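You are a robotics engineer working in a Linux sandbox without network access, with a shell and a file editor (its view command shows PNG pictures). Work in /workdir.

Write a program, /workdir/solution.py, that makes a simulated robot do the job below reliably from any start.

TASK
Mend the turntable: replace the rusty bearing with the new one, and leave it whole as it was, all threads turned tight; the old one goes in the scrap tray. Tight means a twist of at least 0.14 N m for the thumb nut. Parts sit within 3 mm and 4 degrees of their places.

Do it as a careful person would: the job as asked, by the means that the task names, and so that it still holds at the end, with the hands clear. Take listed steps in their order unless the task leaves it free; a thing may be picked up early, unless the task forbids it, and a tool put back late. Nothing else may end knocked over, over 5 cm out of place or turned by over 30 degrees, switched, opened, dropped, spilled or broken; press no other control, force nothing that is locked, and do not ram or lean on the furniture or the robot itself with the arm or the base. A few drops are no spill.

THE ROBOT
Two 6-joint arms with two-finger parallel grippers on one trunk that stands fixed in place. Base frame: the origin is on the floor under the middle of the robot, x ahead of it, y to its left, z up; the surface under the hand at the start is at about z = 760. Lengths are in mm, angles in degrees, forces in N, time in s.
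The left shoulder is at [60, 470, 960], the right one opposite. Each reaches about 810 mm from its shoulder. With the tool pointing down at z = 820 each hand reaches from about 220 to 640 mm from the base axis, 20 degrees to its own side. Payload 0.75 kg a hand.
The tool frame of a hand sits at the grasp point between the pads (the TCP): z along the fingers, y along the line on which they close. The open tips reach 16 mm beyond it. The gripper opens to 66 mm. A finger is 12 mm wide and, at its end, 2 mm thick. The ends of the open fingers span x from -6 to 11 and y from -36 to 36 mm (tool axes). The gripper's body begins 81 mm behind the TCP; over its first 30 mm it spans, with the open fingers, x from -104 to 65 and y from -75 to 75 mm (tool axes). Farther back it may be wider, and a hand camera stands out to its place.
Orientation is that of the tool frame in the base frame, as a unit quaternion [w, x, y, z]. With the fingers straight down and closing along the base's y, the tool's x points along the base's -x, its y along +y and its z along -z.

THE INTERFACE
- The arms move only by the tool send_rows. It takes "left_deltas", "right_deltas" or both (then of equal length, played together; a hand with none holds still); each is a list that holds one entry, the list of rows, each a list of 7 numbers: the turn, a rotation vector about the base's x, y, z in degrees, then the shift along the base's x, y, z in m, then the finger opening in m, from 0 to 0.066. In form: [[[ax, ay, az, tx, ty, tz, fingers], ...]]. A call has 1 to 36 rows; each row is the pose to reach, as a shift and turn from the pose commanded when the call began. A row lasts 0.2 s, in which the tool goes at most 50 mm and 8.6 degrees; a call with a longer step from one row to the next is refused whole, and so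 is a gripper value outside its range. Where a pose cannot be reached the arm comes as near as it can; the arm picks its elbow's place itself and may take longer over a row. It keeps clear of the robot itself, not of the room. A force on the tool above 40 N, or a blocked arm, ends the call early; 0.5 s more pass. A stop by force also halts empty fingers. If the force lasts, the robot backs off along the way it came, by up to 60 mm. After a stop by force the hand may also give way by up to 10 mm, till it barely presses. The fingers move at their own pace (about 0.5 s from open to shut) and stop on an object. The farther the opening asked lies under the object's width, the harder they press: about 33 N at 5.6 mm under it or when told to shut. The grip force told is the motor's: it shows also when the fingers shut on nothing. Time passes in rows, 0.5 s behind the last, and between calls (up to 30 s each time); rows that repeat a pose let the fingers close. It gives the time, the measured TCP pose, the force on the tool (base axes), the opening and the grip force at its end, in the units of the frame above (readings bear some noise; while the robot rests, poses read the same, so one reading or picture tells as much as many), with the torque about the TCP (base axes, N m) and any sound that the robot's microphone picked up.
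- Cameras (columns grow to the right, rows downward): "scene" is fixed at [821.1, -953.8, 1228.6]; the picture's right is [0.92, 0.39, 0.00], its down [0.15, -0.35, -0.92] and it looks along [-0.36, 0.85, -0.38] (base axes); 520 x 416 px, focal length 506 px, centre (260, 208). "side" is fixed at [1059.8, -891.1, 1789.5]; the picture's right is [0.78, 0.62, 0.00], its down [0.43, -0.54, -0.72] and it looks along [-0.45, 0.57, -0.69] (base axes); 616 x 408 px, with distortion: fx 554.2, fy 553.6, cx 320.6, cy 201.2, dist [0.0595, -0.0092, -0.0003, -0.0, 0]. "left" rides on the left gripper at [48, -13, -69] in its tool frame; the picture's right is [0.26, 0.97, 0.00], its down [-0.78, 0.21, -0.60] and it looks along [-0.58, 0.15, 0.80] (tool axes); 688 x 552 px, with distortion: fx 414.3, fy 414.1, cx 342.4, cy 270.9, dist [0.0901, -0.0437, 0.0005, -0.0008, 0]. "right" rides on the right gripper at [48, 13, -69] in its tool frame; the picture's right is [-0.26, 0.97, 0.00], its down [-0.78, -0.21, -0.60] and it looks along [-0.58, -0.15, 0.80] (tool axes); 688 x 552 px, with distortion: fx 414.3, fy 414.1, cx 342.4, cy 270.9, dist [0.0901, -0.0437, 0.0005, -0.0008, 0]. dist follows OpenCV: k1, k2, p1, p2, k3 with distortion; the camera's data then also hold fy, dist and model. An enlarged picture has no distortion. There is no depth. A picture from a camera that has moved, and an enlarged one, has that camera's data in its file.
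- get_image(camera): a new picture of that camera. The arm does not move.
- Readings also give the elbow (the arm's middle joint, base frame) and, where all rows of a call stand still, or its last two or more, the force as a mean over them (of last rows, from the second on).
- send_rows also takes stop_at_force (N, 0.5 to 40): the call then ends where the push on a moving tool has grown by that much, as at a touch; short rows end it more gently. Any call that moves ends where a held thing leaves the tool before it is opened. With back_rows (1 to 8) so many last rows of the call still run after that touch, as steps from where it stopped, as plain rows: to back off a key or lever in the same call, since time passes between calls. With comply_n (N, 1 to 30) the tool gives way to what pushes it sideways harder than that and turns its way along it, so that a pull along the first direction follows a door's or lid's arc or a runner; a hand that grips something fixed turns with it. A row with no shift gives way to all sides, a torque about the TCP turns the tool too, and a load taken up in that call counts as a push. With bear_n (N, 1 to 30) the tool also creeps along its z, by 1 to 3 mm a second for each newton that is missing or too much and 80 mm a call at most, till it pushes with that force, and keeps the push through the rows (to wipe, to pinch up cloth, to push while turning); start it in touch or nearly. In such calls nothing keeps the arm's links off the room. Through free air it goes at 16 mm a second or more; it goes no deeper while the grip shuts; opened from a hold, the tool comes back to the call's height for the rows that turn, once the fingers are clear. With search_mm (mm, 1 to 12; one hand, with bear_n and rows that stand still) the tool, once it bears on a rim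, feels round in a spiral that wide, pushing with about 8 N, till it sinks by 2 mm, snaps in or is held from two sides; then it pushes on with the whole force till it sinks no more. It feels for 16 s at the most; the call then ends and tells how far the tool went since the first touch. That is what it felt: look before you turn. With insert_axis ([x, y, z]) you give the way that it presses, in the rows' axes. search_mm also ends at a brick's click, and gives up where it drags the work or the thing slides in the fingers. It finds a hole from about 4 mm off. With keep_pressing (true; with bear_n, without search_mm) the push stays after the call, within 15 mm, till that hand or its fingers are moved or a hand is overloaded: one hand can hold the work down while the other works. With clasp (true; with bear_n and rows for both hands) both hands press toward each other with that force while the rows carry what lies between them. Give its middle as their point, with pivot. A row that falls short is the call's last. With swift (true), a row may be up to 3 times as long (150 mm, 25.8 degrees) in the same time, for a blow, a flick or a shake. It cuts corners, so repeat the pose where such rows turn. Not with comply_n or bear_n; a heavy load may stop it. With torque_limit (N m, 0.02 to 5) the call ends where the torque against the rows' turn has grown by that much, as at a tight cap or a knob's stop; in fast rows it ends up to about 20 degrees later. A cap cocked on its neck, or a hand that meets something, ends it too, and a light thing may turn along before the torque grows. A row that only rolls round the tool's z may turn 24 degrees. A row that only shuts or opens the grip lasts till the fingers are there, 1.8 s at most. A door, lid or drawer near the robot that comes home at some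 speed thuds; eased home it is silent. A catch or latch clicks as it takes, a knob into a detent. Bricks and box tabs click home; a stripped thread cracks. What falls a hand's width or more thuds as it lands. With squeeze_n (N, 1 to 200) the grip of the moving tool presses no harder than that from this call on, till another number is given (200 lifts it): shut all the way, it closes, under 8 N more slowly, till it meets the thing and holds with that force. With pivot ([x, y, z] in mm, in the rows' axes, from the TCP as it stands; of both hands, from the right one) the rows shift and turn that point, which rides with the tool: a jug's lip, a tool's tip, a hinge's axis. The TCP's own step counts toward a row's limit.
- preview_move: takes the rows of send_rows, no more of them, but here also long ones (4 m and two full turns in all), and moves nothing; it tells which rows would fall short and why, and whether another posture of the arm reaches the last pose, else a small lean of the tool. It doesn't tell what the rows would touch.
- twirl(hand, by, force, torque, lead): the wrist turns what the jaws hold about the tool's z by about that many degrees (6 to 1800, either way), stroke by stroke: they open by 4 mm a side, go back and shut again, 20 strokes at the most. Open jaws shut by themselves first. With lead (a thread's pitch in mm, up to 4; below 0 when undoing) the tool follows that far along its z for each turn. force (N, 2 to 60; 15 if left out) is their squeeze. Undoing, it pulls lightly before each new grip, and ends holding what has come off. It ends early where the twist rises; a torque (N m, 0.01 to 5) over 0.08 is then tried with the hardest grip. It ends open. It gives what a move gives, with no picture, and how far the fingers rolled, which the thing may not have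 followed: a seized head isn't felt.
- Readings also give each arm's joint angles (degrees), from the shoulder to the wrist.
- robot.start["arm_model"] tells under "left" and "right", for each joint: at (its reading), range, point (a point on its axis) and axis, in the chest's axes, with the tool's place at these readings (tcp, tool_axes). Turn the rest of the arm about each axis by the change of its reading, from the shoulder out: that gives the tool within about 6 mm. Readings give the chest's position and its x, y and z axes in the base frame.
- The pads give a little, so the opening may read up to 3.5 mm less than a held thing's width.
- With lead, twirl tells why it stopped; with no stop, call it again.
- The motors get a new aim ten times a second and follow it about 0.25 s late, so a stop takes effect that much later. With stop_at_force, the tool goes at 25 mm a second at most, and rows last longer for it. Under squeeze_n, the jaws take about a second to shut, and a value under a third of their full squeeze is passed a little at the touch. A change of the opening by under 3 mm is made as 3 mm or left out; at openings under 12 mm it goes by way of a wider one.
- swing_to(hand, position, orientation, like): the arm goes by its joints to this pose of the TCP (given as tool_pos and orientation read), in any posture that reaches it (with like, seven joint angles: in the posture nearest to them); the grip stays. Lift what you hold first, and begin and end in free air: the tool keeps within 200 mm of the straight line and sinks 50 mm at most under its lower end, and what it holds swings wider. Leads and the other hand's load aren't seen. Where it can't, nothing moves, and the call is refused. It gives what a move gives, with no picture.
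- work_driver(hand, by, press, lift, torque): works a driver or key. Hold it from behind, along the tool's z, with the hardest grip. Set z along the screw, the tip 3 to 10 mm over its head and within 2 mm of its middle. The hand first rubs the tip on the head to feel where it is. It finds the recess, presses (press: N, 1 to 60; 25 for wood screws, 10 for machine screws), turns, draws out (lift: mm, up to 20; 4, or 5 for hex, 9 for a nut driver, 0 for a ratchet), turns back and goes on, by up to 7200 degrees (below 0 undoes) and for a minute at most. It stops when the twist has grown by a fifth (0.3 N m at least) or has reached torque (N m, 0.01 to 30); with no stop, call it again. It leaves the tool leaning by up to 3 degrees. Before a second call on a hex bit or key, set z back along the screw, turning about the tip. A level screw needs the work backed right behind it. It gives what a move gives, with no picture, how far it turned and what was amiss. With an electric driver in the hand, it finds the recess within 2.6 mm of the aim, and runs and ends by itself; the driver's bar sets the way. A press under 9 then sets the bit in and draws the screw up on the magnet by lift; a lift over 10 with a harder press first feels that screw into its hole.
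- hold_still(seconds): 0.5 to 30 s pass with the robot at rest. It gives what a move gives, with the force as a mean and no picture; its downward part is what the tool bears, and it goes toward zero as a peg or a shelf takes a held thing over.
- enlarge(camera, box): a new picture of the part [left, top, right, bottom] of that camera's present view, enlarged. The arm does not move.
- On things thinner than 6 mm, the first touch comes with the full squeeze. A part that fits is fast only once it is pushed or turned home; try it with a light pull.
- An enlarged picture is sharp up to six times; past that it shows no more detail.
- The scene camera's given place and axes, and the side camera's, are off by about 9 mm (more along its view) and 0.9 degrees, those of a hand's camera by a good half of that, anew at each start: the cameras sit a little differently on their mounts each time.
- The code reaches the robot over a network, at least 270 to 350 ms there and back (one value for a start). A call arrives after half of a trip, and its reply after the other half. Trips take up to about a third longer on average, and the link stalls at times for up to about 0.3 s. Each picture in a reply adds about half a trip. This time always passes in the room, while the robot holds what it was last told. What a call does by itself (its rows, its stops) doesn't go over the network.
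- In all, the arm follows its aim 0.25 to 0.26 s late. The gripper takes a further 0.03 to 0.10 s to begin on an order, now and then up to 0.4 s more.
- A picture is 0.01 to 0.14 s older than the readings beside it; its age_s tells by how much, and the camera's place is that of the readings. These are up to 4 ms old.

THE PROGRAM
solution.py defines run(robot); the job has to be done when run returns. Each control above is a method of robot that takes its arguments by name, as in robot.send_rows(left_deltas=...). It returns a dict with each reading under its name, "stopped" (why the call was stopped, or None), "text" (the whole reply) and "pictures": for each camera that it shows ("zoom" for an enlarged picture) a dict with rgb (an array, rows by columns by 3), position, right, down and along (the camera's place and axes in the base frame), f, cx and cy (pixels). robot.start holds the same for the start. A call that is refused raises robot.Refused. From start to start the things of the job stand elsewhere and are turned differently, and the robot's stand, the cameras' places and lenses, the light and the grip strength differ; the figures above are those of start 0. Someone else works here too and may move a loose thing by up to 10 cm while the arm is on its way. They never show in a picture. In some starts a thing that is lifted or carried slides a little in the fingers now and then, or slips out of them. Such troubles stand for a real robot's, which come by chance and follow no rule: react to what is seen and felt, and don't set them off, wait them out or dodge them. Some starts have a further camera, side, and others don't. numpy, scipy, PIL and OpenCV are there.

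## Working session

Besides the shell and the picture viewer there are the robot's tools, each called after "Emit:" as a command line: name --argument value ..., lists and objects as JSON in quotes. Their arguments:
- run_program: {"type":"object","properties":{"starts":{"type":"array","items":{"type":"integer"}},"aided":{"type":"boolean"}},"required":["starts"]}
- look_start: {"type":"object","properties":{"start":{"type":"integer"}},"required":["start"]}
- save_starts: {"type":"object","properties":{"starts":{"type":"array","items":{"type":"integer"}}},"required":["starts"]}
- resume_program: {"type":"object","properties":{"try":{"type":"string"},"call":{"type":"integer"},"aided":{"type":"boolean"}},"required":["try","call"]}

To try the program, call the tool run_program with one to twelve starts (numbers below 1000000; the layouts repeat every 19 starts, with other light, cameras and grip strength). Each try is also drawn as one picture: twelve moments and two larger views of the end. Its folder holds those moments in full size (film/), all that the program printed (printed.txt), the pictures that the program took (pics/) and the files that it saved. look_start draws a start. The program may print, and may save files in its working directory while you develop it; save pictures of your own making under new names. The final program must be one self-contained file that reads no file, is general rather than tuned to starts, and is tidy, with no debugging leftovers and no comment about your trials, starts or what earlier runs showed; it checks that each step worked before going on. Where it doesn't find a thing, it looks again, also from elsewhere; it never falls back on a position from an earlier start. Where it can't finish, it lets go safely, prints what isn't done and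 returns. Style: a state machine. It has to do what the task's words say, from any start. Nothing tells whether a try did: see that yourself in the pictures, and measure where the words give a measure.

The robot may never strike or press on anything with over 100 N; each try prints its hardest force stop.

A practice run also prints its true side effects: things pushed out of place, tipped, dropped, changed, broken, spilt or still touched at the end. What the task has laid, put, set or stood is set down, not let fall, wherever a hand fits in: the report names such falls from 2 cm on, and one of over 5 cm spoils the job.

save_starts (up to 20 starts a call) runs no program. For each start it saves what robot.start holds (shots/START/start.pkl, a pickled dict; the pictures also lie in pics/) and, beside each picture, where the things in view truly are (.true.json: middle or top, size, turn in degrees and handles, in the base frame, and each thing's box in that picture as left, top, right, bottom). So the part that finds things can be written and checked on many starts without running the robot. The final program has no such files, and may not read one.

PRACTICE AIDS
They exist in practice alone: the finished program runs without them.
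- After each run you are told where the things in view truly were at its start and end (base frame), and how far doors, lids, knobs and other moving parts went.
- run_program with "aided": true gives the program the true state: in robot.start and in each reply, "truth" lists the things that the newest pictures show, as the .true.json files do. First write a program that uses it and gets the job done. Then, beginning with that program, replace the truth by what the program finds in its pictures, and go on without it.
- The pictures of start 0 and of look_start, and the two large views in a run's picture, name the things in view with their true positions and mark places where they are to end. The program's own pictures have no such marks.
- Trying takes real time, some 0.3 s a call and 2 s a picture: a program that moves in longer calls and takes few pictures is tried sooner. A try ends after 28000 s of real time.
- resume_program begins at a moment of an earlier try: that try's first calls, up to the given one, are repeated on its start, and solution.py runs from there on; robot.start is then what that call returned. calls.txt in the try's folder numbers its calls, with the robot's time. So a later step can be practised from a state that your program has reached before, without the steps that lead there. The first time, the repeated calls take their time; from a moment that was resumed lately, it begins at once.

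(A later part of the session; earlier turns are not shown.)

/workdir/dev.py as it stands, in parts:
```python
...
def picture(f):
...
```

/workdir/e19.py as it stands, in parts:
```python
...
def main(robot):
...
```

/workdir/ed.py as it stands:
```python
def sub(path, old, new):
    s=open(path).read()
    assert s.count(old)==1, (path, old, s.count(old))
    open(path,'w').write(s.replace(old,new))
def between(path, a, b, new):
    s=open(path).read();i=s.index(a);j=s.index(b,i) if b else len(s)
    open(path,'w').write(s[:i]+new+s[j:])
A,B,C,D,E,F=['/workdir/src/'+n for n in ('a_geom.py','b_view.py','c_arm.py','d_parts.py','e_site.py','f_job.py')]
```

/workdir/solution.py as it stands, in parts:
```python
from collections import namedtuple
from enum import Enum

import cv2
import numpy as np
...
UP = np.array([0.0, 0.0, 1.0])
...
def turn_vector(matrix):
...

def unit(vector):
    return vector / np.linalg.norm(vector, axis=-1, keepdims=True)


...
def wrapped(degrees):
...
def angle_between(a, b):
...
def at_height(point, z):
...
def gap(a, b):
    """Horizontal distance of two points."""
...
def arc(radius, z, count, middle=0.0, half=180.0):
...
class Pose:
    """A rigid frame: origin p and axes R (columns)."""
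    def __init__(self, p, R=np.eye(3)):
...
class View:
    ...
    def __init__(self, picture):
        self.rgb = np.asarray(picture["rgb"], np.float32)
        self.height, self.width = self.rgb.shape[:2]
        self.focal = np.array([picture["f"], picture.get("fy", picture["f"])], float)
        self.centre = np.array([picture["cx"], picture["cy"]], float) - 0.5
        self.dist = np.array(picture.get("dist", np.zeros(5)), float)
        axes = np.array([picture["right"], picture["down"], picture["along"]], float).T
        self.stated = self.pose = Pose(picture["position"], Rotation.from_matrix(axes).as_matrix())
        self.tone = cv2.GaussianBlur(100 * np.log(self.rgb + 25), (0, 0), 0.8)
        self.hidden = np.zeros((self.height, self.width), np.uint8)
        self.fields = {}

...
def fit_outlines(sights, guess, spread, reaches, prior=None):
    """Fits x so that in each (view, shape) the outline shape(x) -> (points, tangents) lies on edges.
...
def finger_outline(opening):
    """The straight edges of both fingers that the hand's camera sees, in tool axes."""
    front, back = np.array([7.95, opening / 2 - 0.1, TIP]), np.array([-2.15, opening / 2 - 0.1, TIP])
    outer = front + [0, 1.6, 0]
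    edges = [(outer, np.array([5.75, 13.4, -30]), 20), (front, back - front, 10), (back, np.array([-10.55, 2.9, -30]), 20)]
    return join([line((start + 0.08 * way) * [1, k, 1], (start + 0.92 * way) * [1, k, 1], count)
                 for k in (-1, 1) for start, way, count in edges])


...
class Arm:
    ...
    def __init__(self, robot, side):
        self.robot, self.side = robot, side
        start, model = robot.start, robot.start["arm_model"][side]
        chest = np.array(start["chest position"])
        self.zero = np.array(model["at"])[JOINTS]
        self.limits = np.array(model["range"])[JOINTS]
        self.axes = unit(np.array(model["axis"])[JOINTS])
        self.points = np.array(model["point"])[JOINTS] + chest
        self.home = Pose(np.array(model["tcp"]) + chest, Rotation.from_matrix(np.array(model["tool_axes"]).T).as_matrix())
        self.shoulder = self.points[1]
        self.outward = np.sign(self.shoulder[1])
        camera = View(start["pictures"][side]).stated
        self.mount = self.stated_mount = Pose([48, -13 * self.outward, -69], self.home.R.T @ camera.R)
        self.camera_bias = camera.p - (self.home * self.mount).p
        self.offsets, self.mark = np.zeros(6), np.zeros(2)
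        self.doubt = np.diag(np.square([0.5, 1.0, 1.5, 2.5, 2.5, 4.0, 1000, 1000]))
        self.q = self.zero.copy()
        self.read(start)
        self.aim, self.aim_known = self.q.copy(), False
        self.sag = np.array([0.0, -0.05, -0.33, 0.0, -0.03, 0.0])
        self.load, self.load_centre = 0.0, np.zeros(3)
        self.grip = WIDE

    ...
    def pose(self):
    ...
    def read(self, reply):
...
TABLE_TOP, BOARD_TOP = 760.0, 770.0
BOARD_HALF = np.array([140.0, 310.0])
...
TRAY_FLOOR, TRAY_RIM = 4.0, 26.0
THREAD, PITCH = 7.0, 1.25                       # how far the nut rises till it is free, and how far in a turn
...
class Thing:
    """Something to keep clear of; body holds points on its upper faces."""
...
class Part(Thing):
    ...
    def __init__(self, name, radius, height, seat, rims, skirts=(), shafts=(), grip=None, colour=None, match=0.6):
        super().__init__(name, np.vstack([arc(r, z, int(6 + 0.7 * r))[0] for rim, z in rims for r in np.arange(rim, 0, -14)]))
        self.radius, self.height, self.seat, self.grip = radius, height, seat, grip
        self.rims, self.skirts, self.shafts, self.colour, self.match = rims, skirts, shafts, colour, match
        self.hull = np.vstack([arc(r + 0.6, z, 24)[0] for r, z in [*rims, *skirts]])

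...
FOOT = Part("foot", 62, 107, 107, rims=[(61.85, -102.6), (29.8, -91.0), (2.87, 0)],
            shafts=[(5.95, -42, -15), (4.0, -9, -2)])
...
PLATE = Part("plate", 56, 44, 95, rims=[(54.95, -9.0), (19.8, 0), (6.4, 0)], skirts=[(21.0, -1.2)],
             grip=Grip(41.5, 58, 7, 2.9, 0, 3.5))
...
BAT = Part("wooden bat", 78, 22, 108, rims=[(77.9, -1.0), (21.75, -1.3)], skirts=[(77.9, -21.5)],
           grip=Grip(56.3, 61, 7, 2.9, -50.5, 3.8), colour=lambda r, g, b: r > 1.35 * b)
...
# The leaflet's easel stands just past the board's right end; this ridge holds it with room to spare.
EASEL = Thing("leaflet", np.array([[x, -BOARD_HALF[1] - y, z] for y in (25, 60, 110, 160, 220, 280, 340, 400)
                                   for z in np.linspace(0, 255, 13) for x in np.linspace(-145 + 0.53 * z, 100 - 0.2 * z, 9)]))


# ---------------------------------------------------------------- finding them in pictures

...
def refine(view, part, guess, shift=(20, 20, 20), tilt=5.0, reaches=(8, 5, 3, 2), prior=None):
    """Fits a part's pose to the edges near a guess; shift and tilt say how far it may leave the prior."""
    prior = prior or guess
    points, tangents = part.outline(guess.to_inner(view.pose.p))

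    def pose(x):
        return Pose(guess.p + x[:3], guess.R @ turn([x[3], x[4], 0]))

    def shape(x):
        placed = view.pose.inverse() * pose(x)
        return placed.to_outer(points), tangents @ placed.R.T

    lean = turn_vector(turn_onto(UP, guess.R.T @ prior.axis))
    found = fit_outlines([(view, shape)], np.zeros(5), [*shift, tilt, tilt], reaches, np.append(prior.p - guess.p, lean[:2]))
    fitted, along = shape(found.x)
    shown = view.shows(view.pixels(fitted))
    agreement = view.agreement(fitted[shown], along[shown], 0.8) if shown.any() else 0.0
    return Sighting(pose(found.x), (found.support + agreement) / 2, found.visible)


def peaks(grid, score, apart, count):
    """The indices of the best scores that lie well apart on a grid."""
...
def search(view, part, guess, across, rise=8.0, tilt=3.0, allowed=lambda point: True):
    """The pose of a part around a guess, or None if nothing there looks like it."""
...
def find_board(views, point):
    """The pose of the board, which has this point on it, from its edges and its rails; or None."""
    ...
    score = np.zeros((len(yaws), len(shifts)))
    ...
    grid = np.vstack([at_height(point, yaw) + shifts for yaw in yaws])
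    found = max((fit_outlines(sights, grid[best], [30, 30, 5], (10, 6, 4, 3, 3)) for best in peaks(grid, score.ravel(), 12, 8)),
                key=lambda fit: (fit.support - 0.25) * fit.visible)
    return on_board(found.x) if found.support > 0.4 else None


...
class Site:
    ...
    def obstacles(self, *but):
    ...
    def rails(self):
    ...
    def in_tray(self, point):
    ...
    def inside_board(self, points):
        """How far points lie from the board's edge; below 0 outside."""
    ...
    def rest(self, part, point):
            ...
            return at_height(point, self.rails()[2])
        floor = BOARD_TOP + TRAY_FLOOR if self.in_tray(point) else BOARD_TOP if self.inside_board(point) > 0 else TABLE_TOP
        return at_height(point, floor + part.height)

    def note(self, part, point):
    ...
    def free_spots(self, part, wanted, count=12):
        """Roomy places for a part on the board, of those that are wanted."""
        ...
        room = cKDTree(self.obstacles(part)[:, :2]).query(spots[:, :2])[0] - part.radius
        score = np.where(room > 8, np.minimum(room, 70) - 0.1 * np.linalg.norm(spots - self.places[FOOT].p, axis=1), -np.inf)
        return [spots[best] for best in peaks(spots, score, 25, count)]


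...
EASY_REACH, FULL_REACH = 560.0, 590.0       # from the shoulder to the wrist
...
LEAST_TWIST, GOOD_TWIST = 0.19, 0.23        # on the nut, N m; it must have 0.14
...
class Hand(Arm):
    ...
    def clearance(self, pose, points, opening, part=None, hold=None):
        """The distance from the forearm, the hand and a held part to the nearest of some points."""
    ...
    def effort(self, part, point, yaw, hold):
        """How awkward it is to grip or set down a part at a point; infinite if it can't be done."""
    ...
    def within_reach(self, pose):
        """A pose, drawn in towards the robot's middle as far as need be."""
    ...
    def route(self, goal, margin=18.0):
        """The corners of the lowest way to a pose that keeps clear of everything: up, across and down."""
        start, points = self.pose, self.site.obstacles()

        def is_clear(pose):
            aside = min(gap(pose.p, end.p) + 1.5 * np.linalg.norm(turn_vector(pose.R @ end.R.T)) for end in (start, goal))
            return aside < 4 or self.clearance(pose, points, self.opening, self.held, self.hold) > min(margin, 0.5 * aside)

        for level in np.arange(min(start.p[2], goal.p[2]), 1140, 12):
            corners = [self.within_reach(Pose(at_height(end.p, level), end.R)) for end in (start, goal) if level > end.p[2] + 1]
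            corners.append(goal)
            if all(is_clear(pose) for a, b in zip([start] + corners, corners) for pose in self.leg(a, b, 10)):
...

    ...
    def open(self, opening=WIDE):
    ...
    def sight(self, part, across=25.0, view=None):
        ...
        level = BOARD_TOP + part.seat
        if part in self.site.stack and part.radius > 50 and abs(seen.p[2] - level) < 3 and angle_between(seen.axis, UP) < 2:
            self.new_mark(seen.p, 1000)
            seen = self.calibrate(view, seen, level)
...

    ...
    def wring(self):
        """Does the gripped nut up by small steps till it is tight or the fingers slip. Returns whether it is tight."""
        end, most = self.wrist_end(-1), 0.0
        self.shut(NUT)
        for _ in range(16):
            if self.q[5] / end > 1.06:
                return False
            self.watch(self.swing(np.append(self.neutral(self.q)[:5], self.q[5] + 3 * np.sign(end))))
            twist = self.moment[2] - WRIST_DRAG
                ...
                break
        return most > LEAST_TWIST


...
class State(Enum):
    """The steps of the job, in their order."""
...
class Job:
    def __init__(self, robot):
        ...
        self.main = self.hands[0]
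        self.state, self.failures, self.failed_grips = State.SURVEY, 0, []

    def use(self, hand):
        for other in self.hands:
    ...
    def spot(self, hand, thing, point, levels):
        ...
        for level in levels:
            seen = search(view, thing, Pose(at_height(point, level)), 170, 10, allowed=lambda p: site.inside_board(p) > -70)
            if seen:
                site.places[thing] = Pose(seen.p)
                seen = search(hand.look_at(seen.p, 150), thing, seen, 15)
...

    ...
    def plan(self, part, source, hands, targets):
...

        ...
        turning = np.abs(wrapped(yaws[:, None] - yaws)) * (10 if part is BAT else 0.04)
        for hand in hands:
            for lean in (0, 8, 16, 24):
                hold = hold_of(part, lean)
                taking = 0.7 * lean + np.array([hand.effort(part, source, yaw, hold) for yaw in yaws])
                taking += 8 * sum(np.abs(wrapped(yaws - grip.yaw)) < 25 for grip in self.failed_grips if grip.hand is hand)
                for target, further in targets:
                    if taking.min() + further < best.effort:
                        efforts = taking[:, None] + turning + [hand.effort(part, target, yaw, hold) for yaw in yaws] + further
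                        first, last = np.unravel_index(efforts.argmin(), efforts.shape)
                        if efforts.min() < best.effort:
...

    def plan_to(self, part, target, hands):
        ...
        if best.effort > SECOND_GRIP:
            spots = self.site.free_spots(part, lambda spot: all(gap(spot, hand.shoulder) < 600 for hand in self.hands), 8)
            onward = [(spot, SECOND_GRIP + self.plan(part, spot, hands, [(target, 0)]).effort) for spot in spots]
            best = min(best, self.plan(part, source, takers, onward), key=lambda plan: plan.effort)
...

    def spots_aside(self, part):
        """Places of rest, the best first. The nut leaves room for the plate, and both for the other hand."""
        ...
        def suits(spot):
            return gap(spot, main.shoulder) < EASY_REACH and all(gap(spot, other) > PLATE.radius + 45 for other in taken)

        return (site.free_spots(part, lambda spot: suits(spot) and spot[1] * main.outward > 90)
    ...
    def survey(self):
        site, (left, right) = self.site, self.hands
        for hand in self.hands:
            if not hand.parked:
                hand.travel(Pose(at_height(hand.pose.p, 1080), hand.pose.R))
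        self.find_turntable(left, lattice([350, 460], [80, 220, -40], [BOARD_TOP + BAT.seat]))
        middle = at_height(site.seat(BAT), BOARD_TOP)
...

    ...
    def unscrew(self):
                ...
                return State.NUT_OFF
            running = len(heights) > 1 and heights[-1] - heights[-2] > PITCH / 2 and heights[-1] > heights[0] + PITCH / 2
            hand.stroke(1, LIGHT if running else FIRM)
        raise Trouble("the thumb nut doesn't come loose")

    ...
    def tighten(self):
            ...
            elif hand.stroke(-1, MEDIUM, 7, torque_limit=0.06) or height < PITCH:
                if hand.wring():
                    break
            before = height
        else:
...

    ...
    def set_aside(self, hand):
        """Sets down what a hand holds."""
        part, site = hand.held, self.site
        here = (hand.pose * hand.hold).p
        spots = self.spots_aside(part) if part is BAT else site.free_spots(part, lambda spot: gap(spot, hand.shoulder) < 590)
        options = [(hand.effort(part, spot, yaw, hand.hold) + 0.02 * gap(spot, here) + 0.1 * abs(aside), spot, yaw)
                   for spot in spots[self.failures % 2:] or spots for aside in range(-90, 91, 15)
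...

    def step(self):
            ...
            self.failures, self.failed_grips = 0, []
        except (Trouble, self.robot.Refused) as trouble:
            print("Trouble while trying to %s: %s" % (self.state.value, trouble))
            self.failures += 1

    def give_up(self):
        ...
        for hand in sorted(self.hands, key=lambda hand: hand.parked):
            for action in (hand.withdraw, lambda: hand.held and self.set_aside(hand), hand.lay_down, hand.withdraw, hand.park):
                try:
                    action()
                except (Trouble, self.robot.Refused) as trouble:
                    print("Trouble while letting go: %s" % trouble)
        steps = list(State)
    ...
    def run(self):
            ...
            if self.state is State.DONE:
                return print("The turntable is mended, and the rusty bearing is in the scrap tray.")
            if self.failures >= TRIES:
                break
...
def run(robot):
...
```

```bash
cd /workdir; awk 'length>120{print FILENAME":"FNR": "length}' src/*.py; python3 -c "import pyflakes" ; python3 -c "import vulture"; ls runs | tail -8
```

```text
src/c_arm.py:18: 123
src/c_arm.py:45: 122
src/d_parts.py:33: 126
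src/d_parts.py:78: 126
src/d_parts.py:100: 125
src/d_parts.py:170: 128
src/e_site.py:48: 123
src/e_site.py:91: 125
src/e_site.py:212: 122
src/e_site.py:213: 123
src/e_site.py:216: 128
src/e_site.py:284: 124
src/f_job.py:86: 124
src/f_job.py:124: 123
src/f_job.py:127: 126
src/f_job.py:139: 122
src/f_job.py:152: 121
src/f_job.py:233: 121
src/f_job.py:321: 125
src/f_job.py:343: 127
036_start63
036_start64
036_start66
036_start67
036_start68
036_start69
037_start70
037_start71Traceback (most recent call last):
  File "<string>", line 1, in <module>
    import pyflakes
ModuleNotFoundError: No module named 'pyflakes'
Traceback (most recent call last):
  File "<string>", line 1, in <module>
    import vulture
ModuleNotFoundError: No module named 'vulture'
```

```bash
cd /workdir && cat > tmp/edit1.py <<'EOF'
from ed import *
sub(C, '''    edges = [(outer, np.array([5.75, 13.4, -30]), 20), (front, back - front, 10), (back, np.array([-10.55, 2.9, -30]), 20)]
''', '''    edges = [(outer, np.array([5.75, 13.4, -30]), 20), (front, back - front, 10),
             (back, np.array([-10.55, 2.9, -30]), 20)]
''')
sub(C, '''        self.home = Pose(np.array(model["tcp"]) + chest, Rotation.from_matrix(np.array(model["tool_axes"]).T).as_matrix())
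''', '''        self.home = Pose(np.array(model["tcp"]) + chest, frame_of(model["tool_axes"]))
''')
sub(B, '''        axes = np.array([picture["right"], picture["down"], picture["along"]], float).T
        self.stated = self.pose = Pose(picture["position"], Rotation.from_matrix(axes).as_matrix())
''', '''        axes = frame_of([picture["right"], picture["down"], picture["along"]])
        self.stated = self.pose = Pose(picture["position"], axes)
''')
sub(A, '''def unit(vector):
''', '''def frame_of(axes):
    """The rotation matrix whose columns are nearest to three axes."""
    return Rotation.from_matrix(np.array(axes, float).T).as_matrix()


def unit(vector):
''')
sub(D, '''        super().__init__(name, np.vstack([arc(r, z, int(6 + 0.7 * r))[0] for rim, z in rims for r in np.arange(rim, 0, -14)]))
''', '''        circles = [arc(r, z, int(6 + 0.7 * r))[0] for rim, z in rims for r in np.arange(rim, 0, -14)]
        super().__init__(name, np.vstack(circles))
''')
sub(D, '''EASEL = Thing("leaflet", np.array([[x, -BOARD_HALF[1] - y, z] for y in (25, 60, 110, 160, 220, 280, 340, 400)
                                   for z in np.linspace(0, 255, 13) for x in np.linspace(-145 + 0.53 * z, 100 - 0.2 * z, 9)]))
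''', '''EASEL = Thing("leaflet", np.array([[x, -BOARD_HALF[1] - y, z]
                                   for y in (25, 60, 110, 160, 220, 280, 340, 400)
                                   for z in np.linspace(0, 255, 13)
                                   for x in np.linspace(-145 + 0.53 * z, 100 - 0.2 * z, 9)]))
''')
sub(D, '''    found = fit_outlines([(view, shape)], np.zeros(5), [*shift, tilt, tilt], reaches, np.append(prior.p - guess.p, lean[:2]))
''', '''    found = fit_outlines([(view, shape)], np.zeros(5), [*shift, tilt, tilt], reaches,
                         np.append(prior.p - guess.p, lean[:2]))
''')
sub(D, '''    found = max((fit_outlines(sights, grid[best], [30, 30, 5], (10, 6, 4, 3, 3)) for best in peaks(grid, score.ravel(), 12, 8)),
                key=lambda fit: (fit.support - 0.25) * fit.visible)
''', '''    fits = [fit_outlines(sights, grid[best], [30, 30, 5], (10, 6, 4, 3, 3))
            for best in peaks(grid, score.ravel(), 12, 8)]
    found = max(fits, key=lambda fit: (fit.support - 0.25) * fit.visible)
''')
sub(E, '''        floor = BOARD_TOP + TRAY_FLOOR if self.in_tray(point) else BOARD_TOP if self.inside_board(point) > 0 else TABLE_TOP
        return at_height(point, floor + part.height)
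''', '''        if self.in_tray(point):
            return at_height(point, BOARD_TOP + TRAY_FLOOR + part.height)
        return at_height(point, (BOARD_TOP if self.inside_board(point) > 0 else TABLE_TOP) + part.height)
''')
sub(E, '''        score = np.where(room > 8, np.minimum(room, 70) - 0.1 * np.linalg.norm(spots - self.places[FOOT].p, axis=1), -np.inf)
''', '''        way = np.linalg.norm(spots - self.places[FOOT].p, axis=1)
        score = np.where(room > 8, np.minimum(room, 70) - 0.1 * way, -np.inf)
''')
sub(E, '''            aside = min(gap(pose.p, end.p) + 1.5 * np.linalg.norm(turn_vector(pose.R @ end.R.T)) for end in (start, goal))
            return aside < 4 or self.clearance(pose, points, self.opening, self.held, self.hold) > min(margin, 0.5 * aside)
''', '''            aside = min(gap(pose.p, end.p) + 1.5 * np.linalg.norm(turn_vector(pose.R @ end.R.T)) for end in ends)
            room = min(margin, 0.5 * aside)
            return aside < 4 or self.clearance(pose, points, self.opening, self.held, self.hold) > room
''')
sub(E, '''        start, points = self.pose, self.site.obstacles()
''', '''        start, points = self.pose, self.site.obstacles()
        ends = start, goal
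''')
sub(E, '''            corners = [self.within_reach(Pose(at_height(end.p, level), end.R)) for end in (start, goal) if level > end.p[2] + 1]
''', '''            corners = [self.within_reach(Pose(at_height(end.p, level), end.R)) for end in ends if level > end.p[2] + 1]
''')
sub(E, '''        if part in self.site.stack and part.radius > 50 and abs(seen.p[2] - level) < 3 and angle_between(seen.axis, UP) < 2:
''', '''        seated = part in self.site.stack and abs(seen.p[2] - level) < 3 and angle_between(seen.axis, UP) < 2
        if seated and part.radius > 50:
''')
sub(F, '''            seen = search(view, thing, Pose(at_height(point, level)), 170, 10, allowed=lambda p: site.inside_board(p) > -70)
''', '''            seen = search(view, thing, Pose(at_height(point, level)), 170, 10,
                          allowed=lambda place: site.inside_board(place) > -70)
''')
sub(F, '''                taking += 8 * sum(np.abs(wrapped(yaws - grip.yaw)) < 25 for grip in self.failed_grips if grip.hand is hand)
''', '''                taking += 8 * sum(np.abs(wrapped(yaws - yaw)) < 25 for yaw in failed)
''')
sub(F, '''        for hand in hands:
            for lean in (0, 8, 16, 24):
''', '''        for hand in hands:
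            failed = [grip.yaw for grip in self.failed_grips if grip.hand is hand]
            for lean in (0, 8, 16, 24):
''')
sub(F, '''                        efforts = taking[:, None] + turning + [hand.effort(part, target, yaw, hold) for yaw in yaws] + further
''', '''                        leaving = [hand.effort(part, target, yaw, hold) for yaw in yaws]
                        efforts = taking[:, None] + turning + leaving + further
''')
sub(F, '''            spots = self.site.free_spots(part, lambda spot: all(gap(spot, hand.shoulder) < 600 for hand in self.hands), 8)
''', '''            spots = self.site.free_spots(part, lambda spot: all(gap(spot, h.shoulder) < 600 for h in self.hands), 8)
''')
sub(F, '''            return gap(spot, main.shoulder) < EASY_REACH and all(gap(spot, other) > PLATE.radius + 45 for other in taken)
''', '''            return (gap(spot, main.shoulder) < EASY_REACH
                    and all(gap(spot, other) > PLATE.radius + 45 for other in taken))
''')
sub(F, '''            running = len(heights) > 1 and heights[-1] - heights[-2] > PITCH / 2 and heights[-1] > heights[0] + PITCH / 2
''', '''            running = len(heights) > 1 and heights[-1] > max(heights[-2], heights[0]) + PITCH / 2
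''')
sub(F, '''        spots = self.spots_aside(part) if part is BAT else site.free_spots(part, lambda spot: gap(spot, hand.shoulder) < 590)
''', '''        spots = [site.rails()] if part is BAT else site.free_spots(part, lambda spot: gap(spot, hand.shoulder) < 590)
''')
sub(F, '''            for action in (hand.withdraw, lambda: hand.held and self.set_aside(hand), hand.lay_down, hand.withdraw, hand.park):
                try:
                    action()
                except (Trouble, self.robot.Refused) as trouble:
''', '''            for action in (hand.withdraw, partial(self.set_aside, hand), hand.lay_down, hand.withdraw, hand.park):
                try:
                    action()
                except self.troubles as trouble:
''')
sub(F, '''        for hand in self.hands:
            if hand.held:
                self.set_aside(hand)
''', '''        for hand in self.hands:
            self.set_aside(hand)
''')
sub(F, '''        part, site = hand.held, self.site
        here =''', '''        part, site = hand.held, self.site
        if part is None:
            return
        here =''')
sub(F, '''        except (Trouble, self.robot.Refused) as trouble:
            print("Trouble while trying''', '''        except self.troubles as trouble:
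            print("Trouble while trying''')
sub(F, '''        self.state, self.failures, self.failed_grips = State.SURVEY, 0, []
''', '''        self.state, self.failures, self.failed_grips = State.SURVEY, 0, []
        self.troubles = (Trouble, robot.Refused, ArithmeticError, LookupError, ValueError, cv2.error)
''')
sub(A, '''from enum import Enum
''', '''from enum import Enum
from functools import partial
''')
EOF
python3 tmp/edit1.py || PYTHONPATH=. python3 tmp/edit1.py; awk 'length>120{print FILENAME":"FNR": "length}' src/*.py
cat > head.py <<'EOF'
"""Mends the turntable: takes it apart, swaps the rusty bearing for the new one and builds it up again.

The parts are found and measured by fitting their outlines to the edges in the hand cameras' pictures. The same
pictures calibrate the cameras' mounts and the arms' soft joints. Job is the state machine: each step checks its
own result, and after a trouble the program looks for what is missing, frees its hands and takes the step again.

Lengths are in mm, angles in degrees, forces in N.
"""
EOF
cat > final.sh <<'EOF'
#!/bin/bash
cd /workdir; (cat head.py src/[a-z]_*.py; printf '\n\ndef run(robot):\n    Job(robot).run()\n') > solution.py
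python3 -c "import ast;ast.parse(open('solution.py').read())"; md5sum solution.py; wc -l solution.py
EOF
chmod +x final.sh; ./final.sh
cat > unused.py <<'EOF'
import ast,re,collections
s=open('solution.py').read();t=ast.parse(s)
words=collections.Counter(re.findall(r'[A-Za-z_]\w*',s))
for n in ast.walk(t):
    names=[]
    if isinstance(n,(ast.FunctionDef,ast.ClassDef)): names=[n.name]
    elif isinstance(n,ast.Name) and isinstance(n.ctx,ast.Store): names=[n.id]
    elif isinstance(n,ast.Attribute) and isinstance(n.ctx,ast.Store): names=[n.attr]
    for x in names:
        if words[x]<2: print('once',x,n.lineno)
for f in ast.walk(t):
    if isinstance(f,ast.FunctionDef):
        loads={n.id for n in ast.walk(f) if isinstance(n,ast.Name) and isinstance(n.ctx,ast.Load)}
        st={n.id for n in ast.walk(f) if isinstance(n,ast.Name) and isinstance(n.ctx,ast.Store)}|{a.arg for a in f.args.args}
        for x in st-loads-{'_','self'}: print('unused local',f.name,x)
EOF
python3 unused.py
```

```text
0eff8d74b25e3b1b5329bf818797e0dd  solution.py
1600 solution.py
once __mul__ 118
once survey 1437
once bat_off 1455
once nut_off 1474
once plate_off 1480
once new_on 1491
once plate_on 1495
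once nut_on 1499
once bat_on 1525
unused local find_board row
```

Emit:
run_program --starts '[72]' --aided false

```text
start 72: the program ran to its end; ended at 789 s after 544 calls; force stops 0; side effects: none; picture: runs/038_start72/film.png
truly, at the start (base frame, mm): turntable foot middle [322.0, 88.0, 824.0], turned -129.0 degrees; new bearing middle [277.0, -77.0, 776.0], turned -90.0 degrees; wooden bat middle [322.0, 88.0, 867.0], turned -129.0 degrees; thumb nut middle [322.0, 88.0, 872.0], turned -129.0 degrees; rusty bearing middle [322.0, 88.0, 816.0], turned -129.0 degrees; whirler scrap top [375.0, -103.0, 774.0], turned 171.0 degrees; scrap tray middle [375.0, -103.0, 783.0], turned 171.0 degrees; repair board middle [353.0, 92.0, 778.0], turned -90.0 degrees; phone middle [609.0, 333.0, 765.0], turned -126.0 degrees; painted plate middle [649.0, 33.0, 771.0], turned -90.0 degrees; turntable leaflet middle [353.0, -454.0, 893.0], turned -91.0 degrees; braided cord middle [633.0, -310.0, 766.0]; palette middle [749.0, 192.0, 766.0], turned -52.0 degrees
truly, at the end (base frame, mm): turntable foot middle [322.0, 88.0, 824.0], turned -130.0 degrees; new bearing middle [322.0, 87.0, 816.0], turned -89.0 degrees; turntable plate middle [322.0, 87.0, 843.0], turned -130.0 degrees; wooden bat middle [322.0, 88.0, 867.0], turned -130.0 degrees; thumb nut middle [322.0, 88.0, 872.0], turned -128.0 degrees; rusty bearing middle [375.0, -103.0, 780.0], turned -176.0 degrees; whirler scrap top [375.0, -103.0, 774.0], turned 171.0 degrees; turntable leaflet middle [353.0, -454.0, 893.0], turned -91.0 degrees; scrap tray middle [375.0, -103.0, 783.0], turned 171.0 degrees; repair board middle [353.0, 92.0, 778.0], turned -90.0 degrees
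Trouble while trying to fit the new bearing: the new bearing is not where it was
The turntable is mended, and the rusty bearing is in the scrap tray.
```

View /workdir/runs/038_start72/film.png

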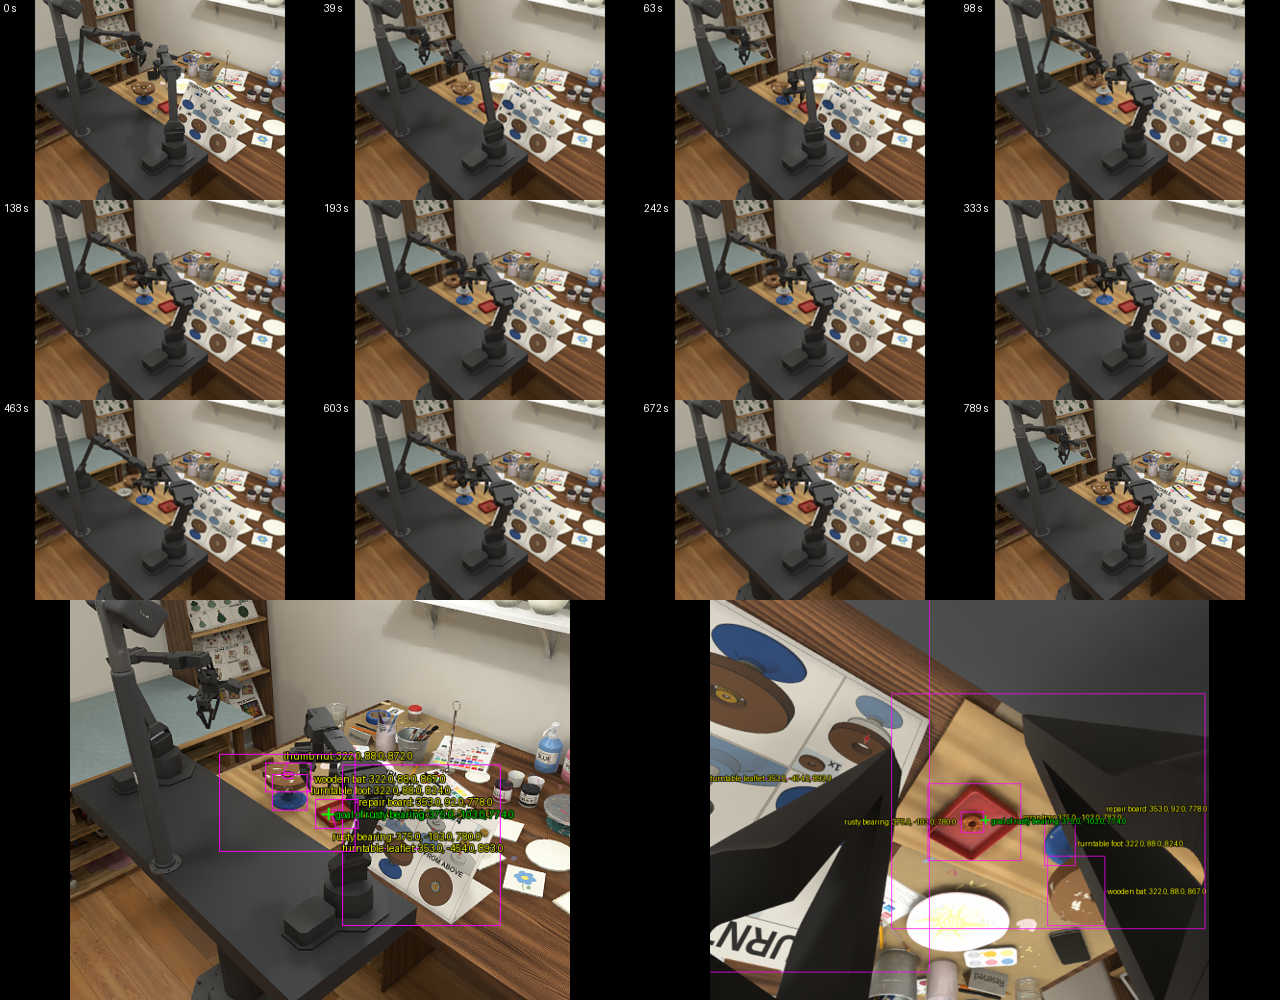

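```bash
cd /workdir && cp solution.py tmp/final_038.py && ls runs/038_start72 runs/038_start72/film; cat runs/038_start72/printed.txt; tail -3 runs/038_start72/calls.txt
```

```text
runs/038_start72:
calls.txt
film
film.png
pics
printed.txt
solution.py

runs/038_start72/film:
00_0s.png
01_39s.png
02_63s.png
03_98s.png
04_138s.png
05_193s.png
06_242s.png
07_333s.png
08_463s.png
09_603s.png
10_672s.png
11_789s.png
Trouble while trying to fit the new bearing: the new bearing is not where it was
The turntable is mended, and the rusty bearing is in the scrap tray.
542 783.6 s get_image
543 785.8 s send_rows
544 788.4 s send_rows
```

```bash
cd /workdir && cat > tmp/edit2.py <<'EOF'
from ed import *
sub(E, '''        """Does the gripped nut up by small steps till it is tight or the fingers slip. Returns whether it is tight."""
''', '''        """Does the gripped nut up by small steps till it is tight or the fingers slip. Returns the twist it got."""
''')
sub(E, '''            if self.q[5] / end > 1.06:
                return False
''', '''            if self.q[5] / end > 1.06:
                return 0.0
''')
sub(E, '''        return most > LEAST_TWIST
''', '''        return most
''')
sub(F, '''                if hand.wring():
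                    break
''', '''                self.twist = hand.wring()
                if self.twist > LEAST_TWIST:
                    break
''')
sub(F, '''        self.troubles = ''', '''        self.twist = 0.0
        self.troubles = ''')
sub(F, '''                return print("The turntable is mended, and the rusty bearing is in the scrap tray.")
''', '''                print("The turntable is mended, with a twist of %.2f N m on its thumb nut." % self.twist)
                return
''')
EOF
PYTHONPATH=. python3 tmp/edit2.py; ./final.sh; awk 'length>120' solution.py; cp solution.py tmp/final_039.py
```

```text
35be76329db0bc22b9d5511e70c7319f  solution.py
1603 solution.py
```

Emit:
run_program --starts '[73]' --aided false

```text
start 73: the program ran to its end; ended at 790 s after 540 calls; force stops 0; side effects: none; picture: runs/039_start73/film.png
truly, at the start (base frame, mm): turntable foot middle [391.0, 140.0, 824.0], turned -69.0 degrees; new bearing middle [327.0, 17.0, 776.0], turned 32.0 degrees; turntable plate middle [391.0, 140.0, 843.0], turned -69.0 degrees; wooden bat middle [391.0, 140.0, 867.0], turned -69.0 degrees; thumb nut middle [391.0, 140.0, 872.0], turned -69.0 degrees; rusty bearing middle [391.0, 140.0, 816.0], turned -69.0 degrees; whirler scrap top [414.0, -100.0, 774.0], turned -78.0 degrees; scrap tray middle [414.0, -100.0, 783.0], turned -78.0 degrees; repair board middle [419.0, 133.0, 778.0], turned -90.0 degrees; turntable leaflet middle [382.0, -424.0, 893.0], turned -89.0 degrees; phone middle [659.0, 383.0, 765.0], turned -126.0 degrees; painted plate middle [699.0, 83.0, 771.0], turned -90.0 degrees
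truly, at the end (base frame, mm): turntable foot middle [391.0, 139.0, 824.0], turned -69.0 degrees; new bearing middle [391.0, 138.0, 816.0], turned 31.0 degrees; turntable plate middle [391.0, 139.0, 843.0], turned -69.0 degrees; wooden bat middle [391.0, 138.0, 867.0], turned -71.0 degrees; thumb nut middle [391.0, 139.0, 872.0], turned -71.0 degrees; rusty bearing middle [414.0, -104.0, 780.0], turned 167.0 degrees; whirler scrap top [415.0, -101.0, 774.0], turned -78.0 degrees; turntable leaflet middle [382.0, -424.0, 893.0], turned -89.0 degrees; scrap tray middle [415.0, -101.0, 783.0], turned -78.0 degrees; repair board middle [419.0, 132.0, 778.0], turned -90.0 degrees
The turntable is mended, with a twist of 0.25 N m on its thumb nut.
```

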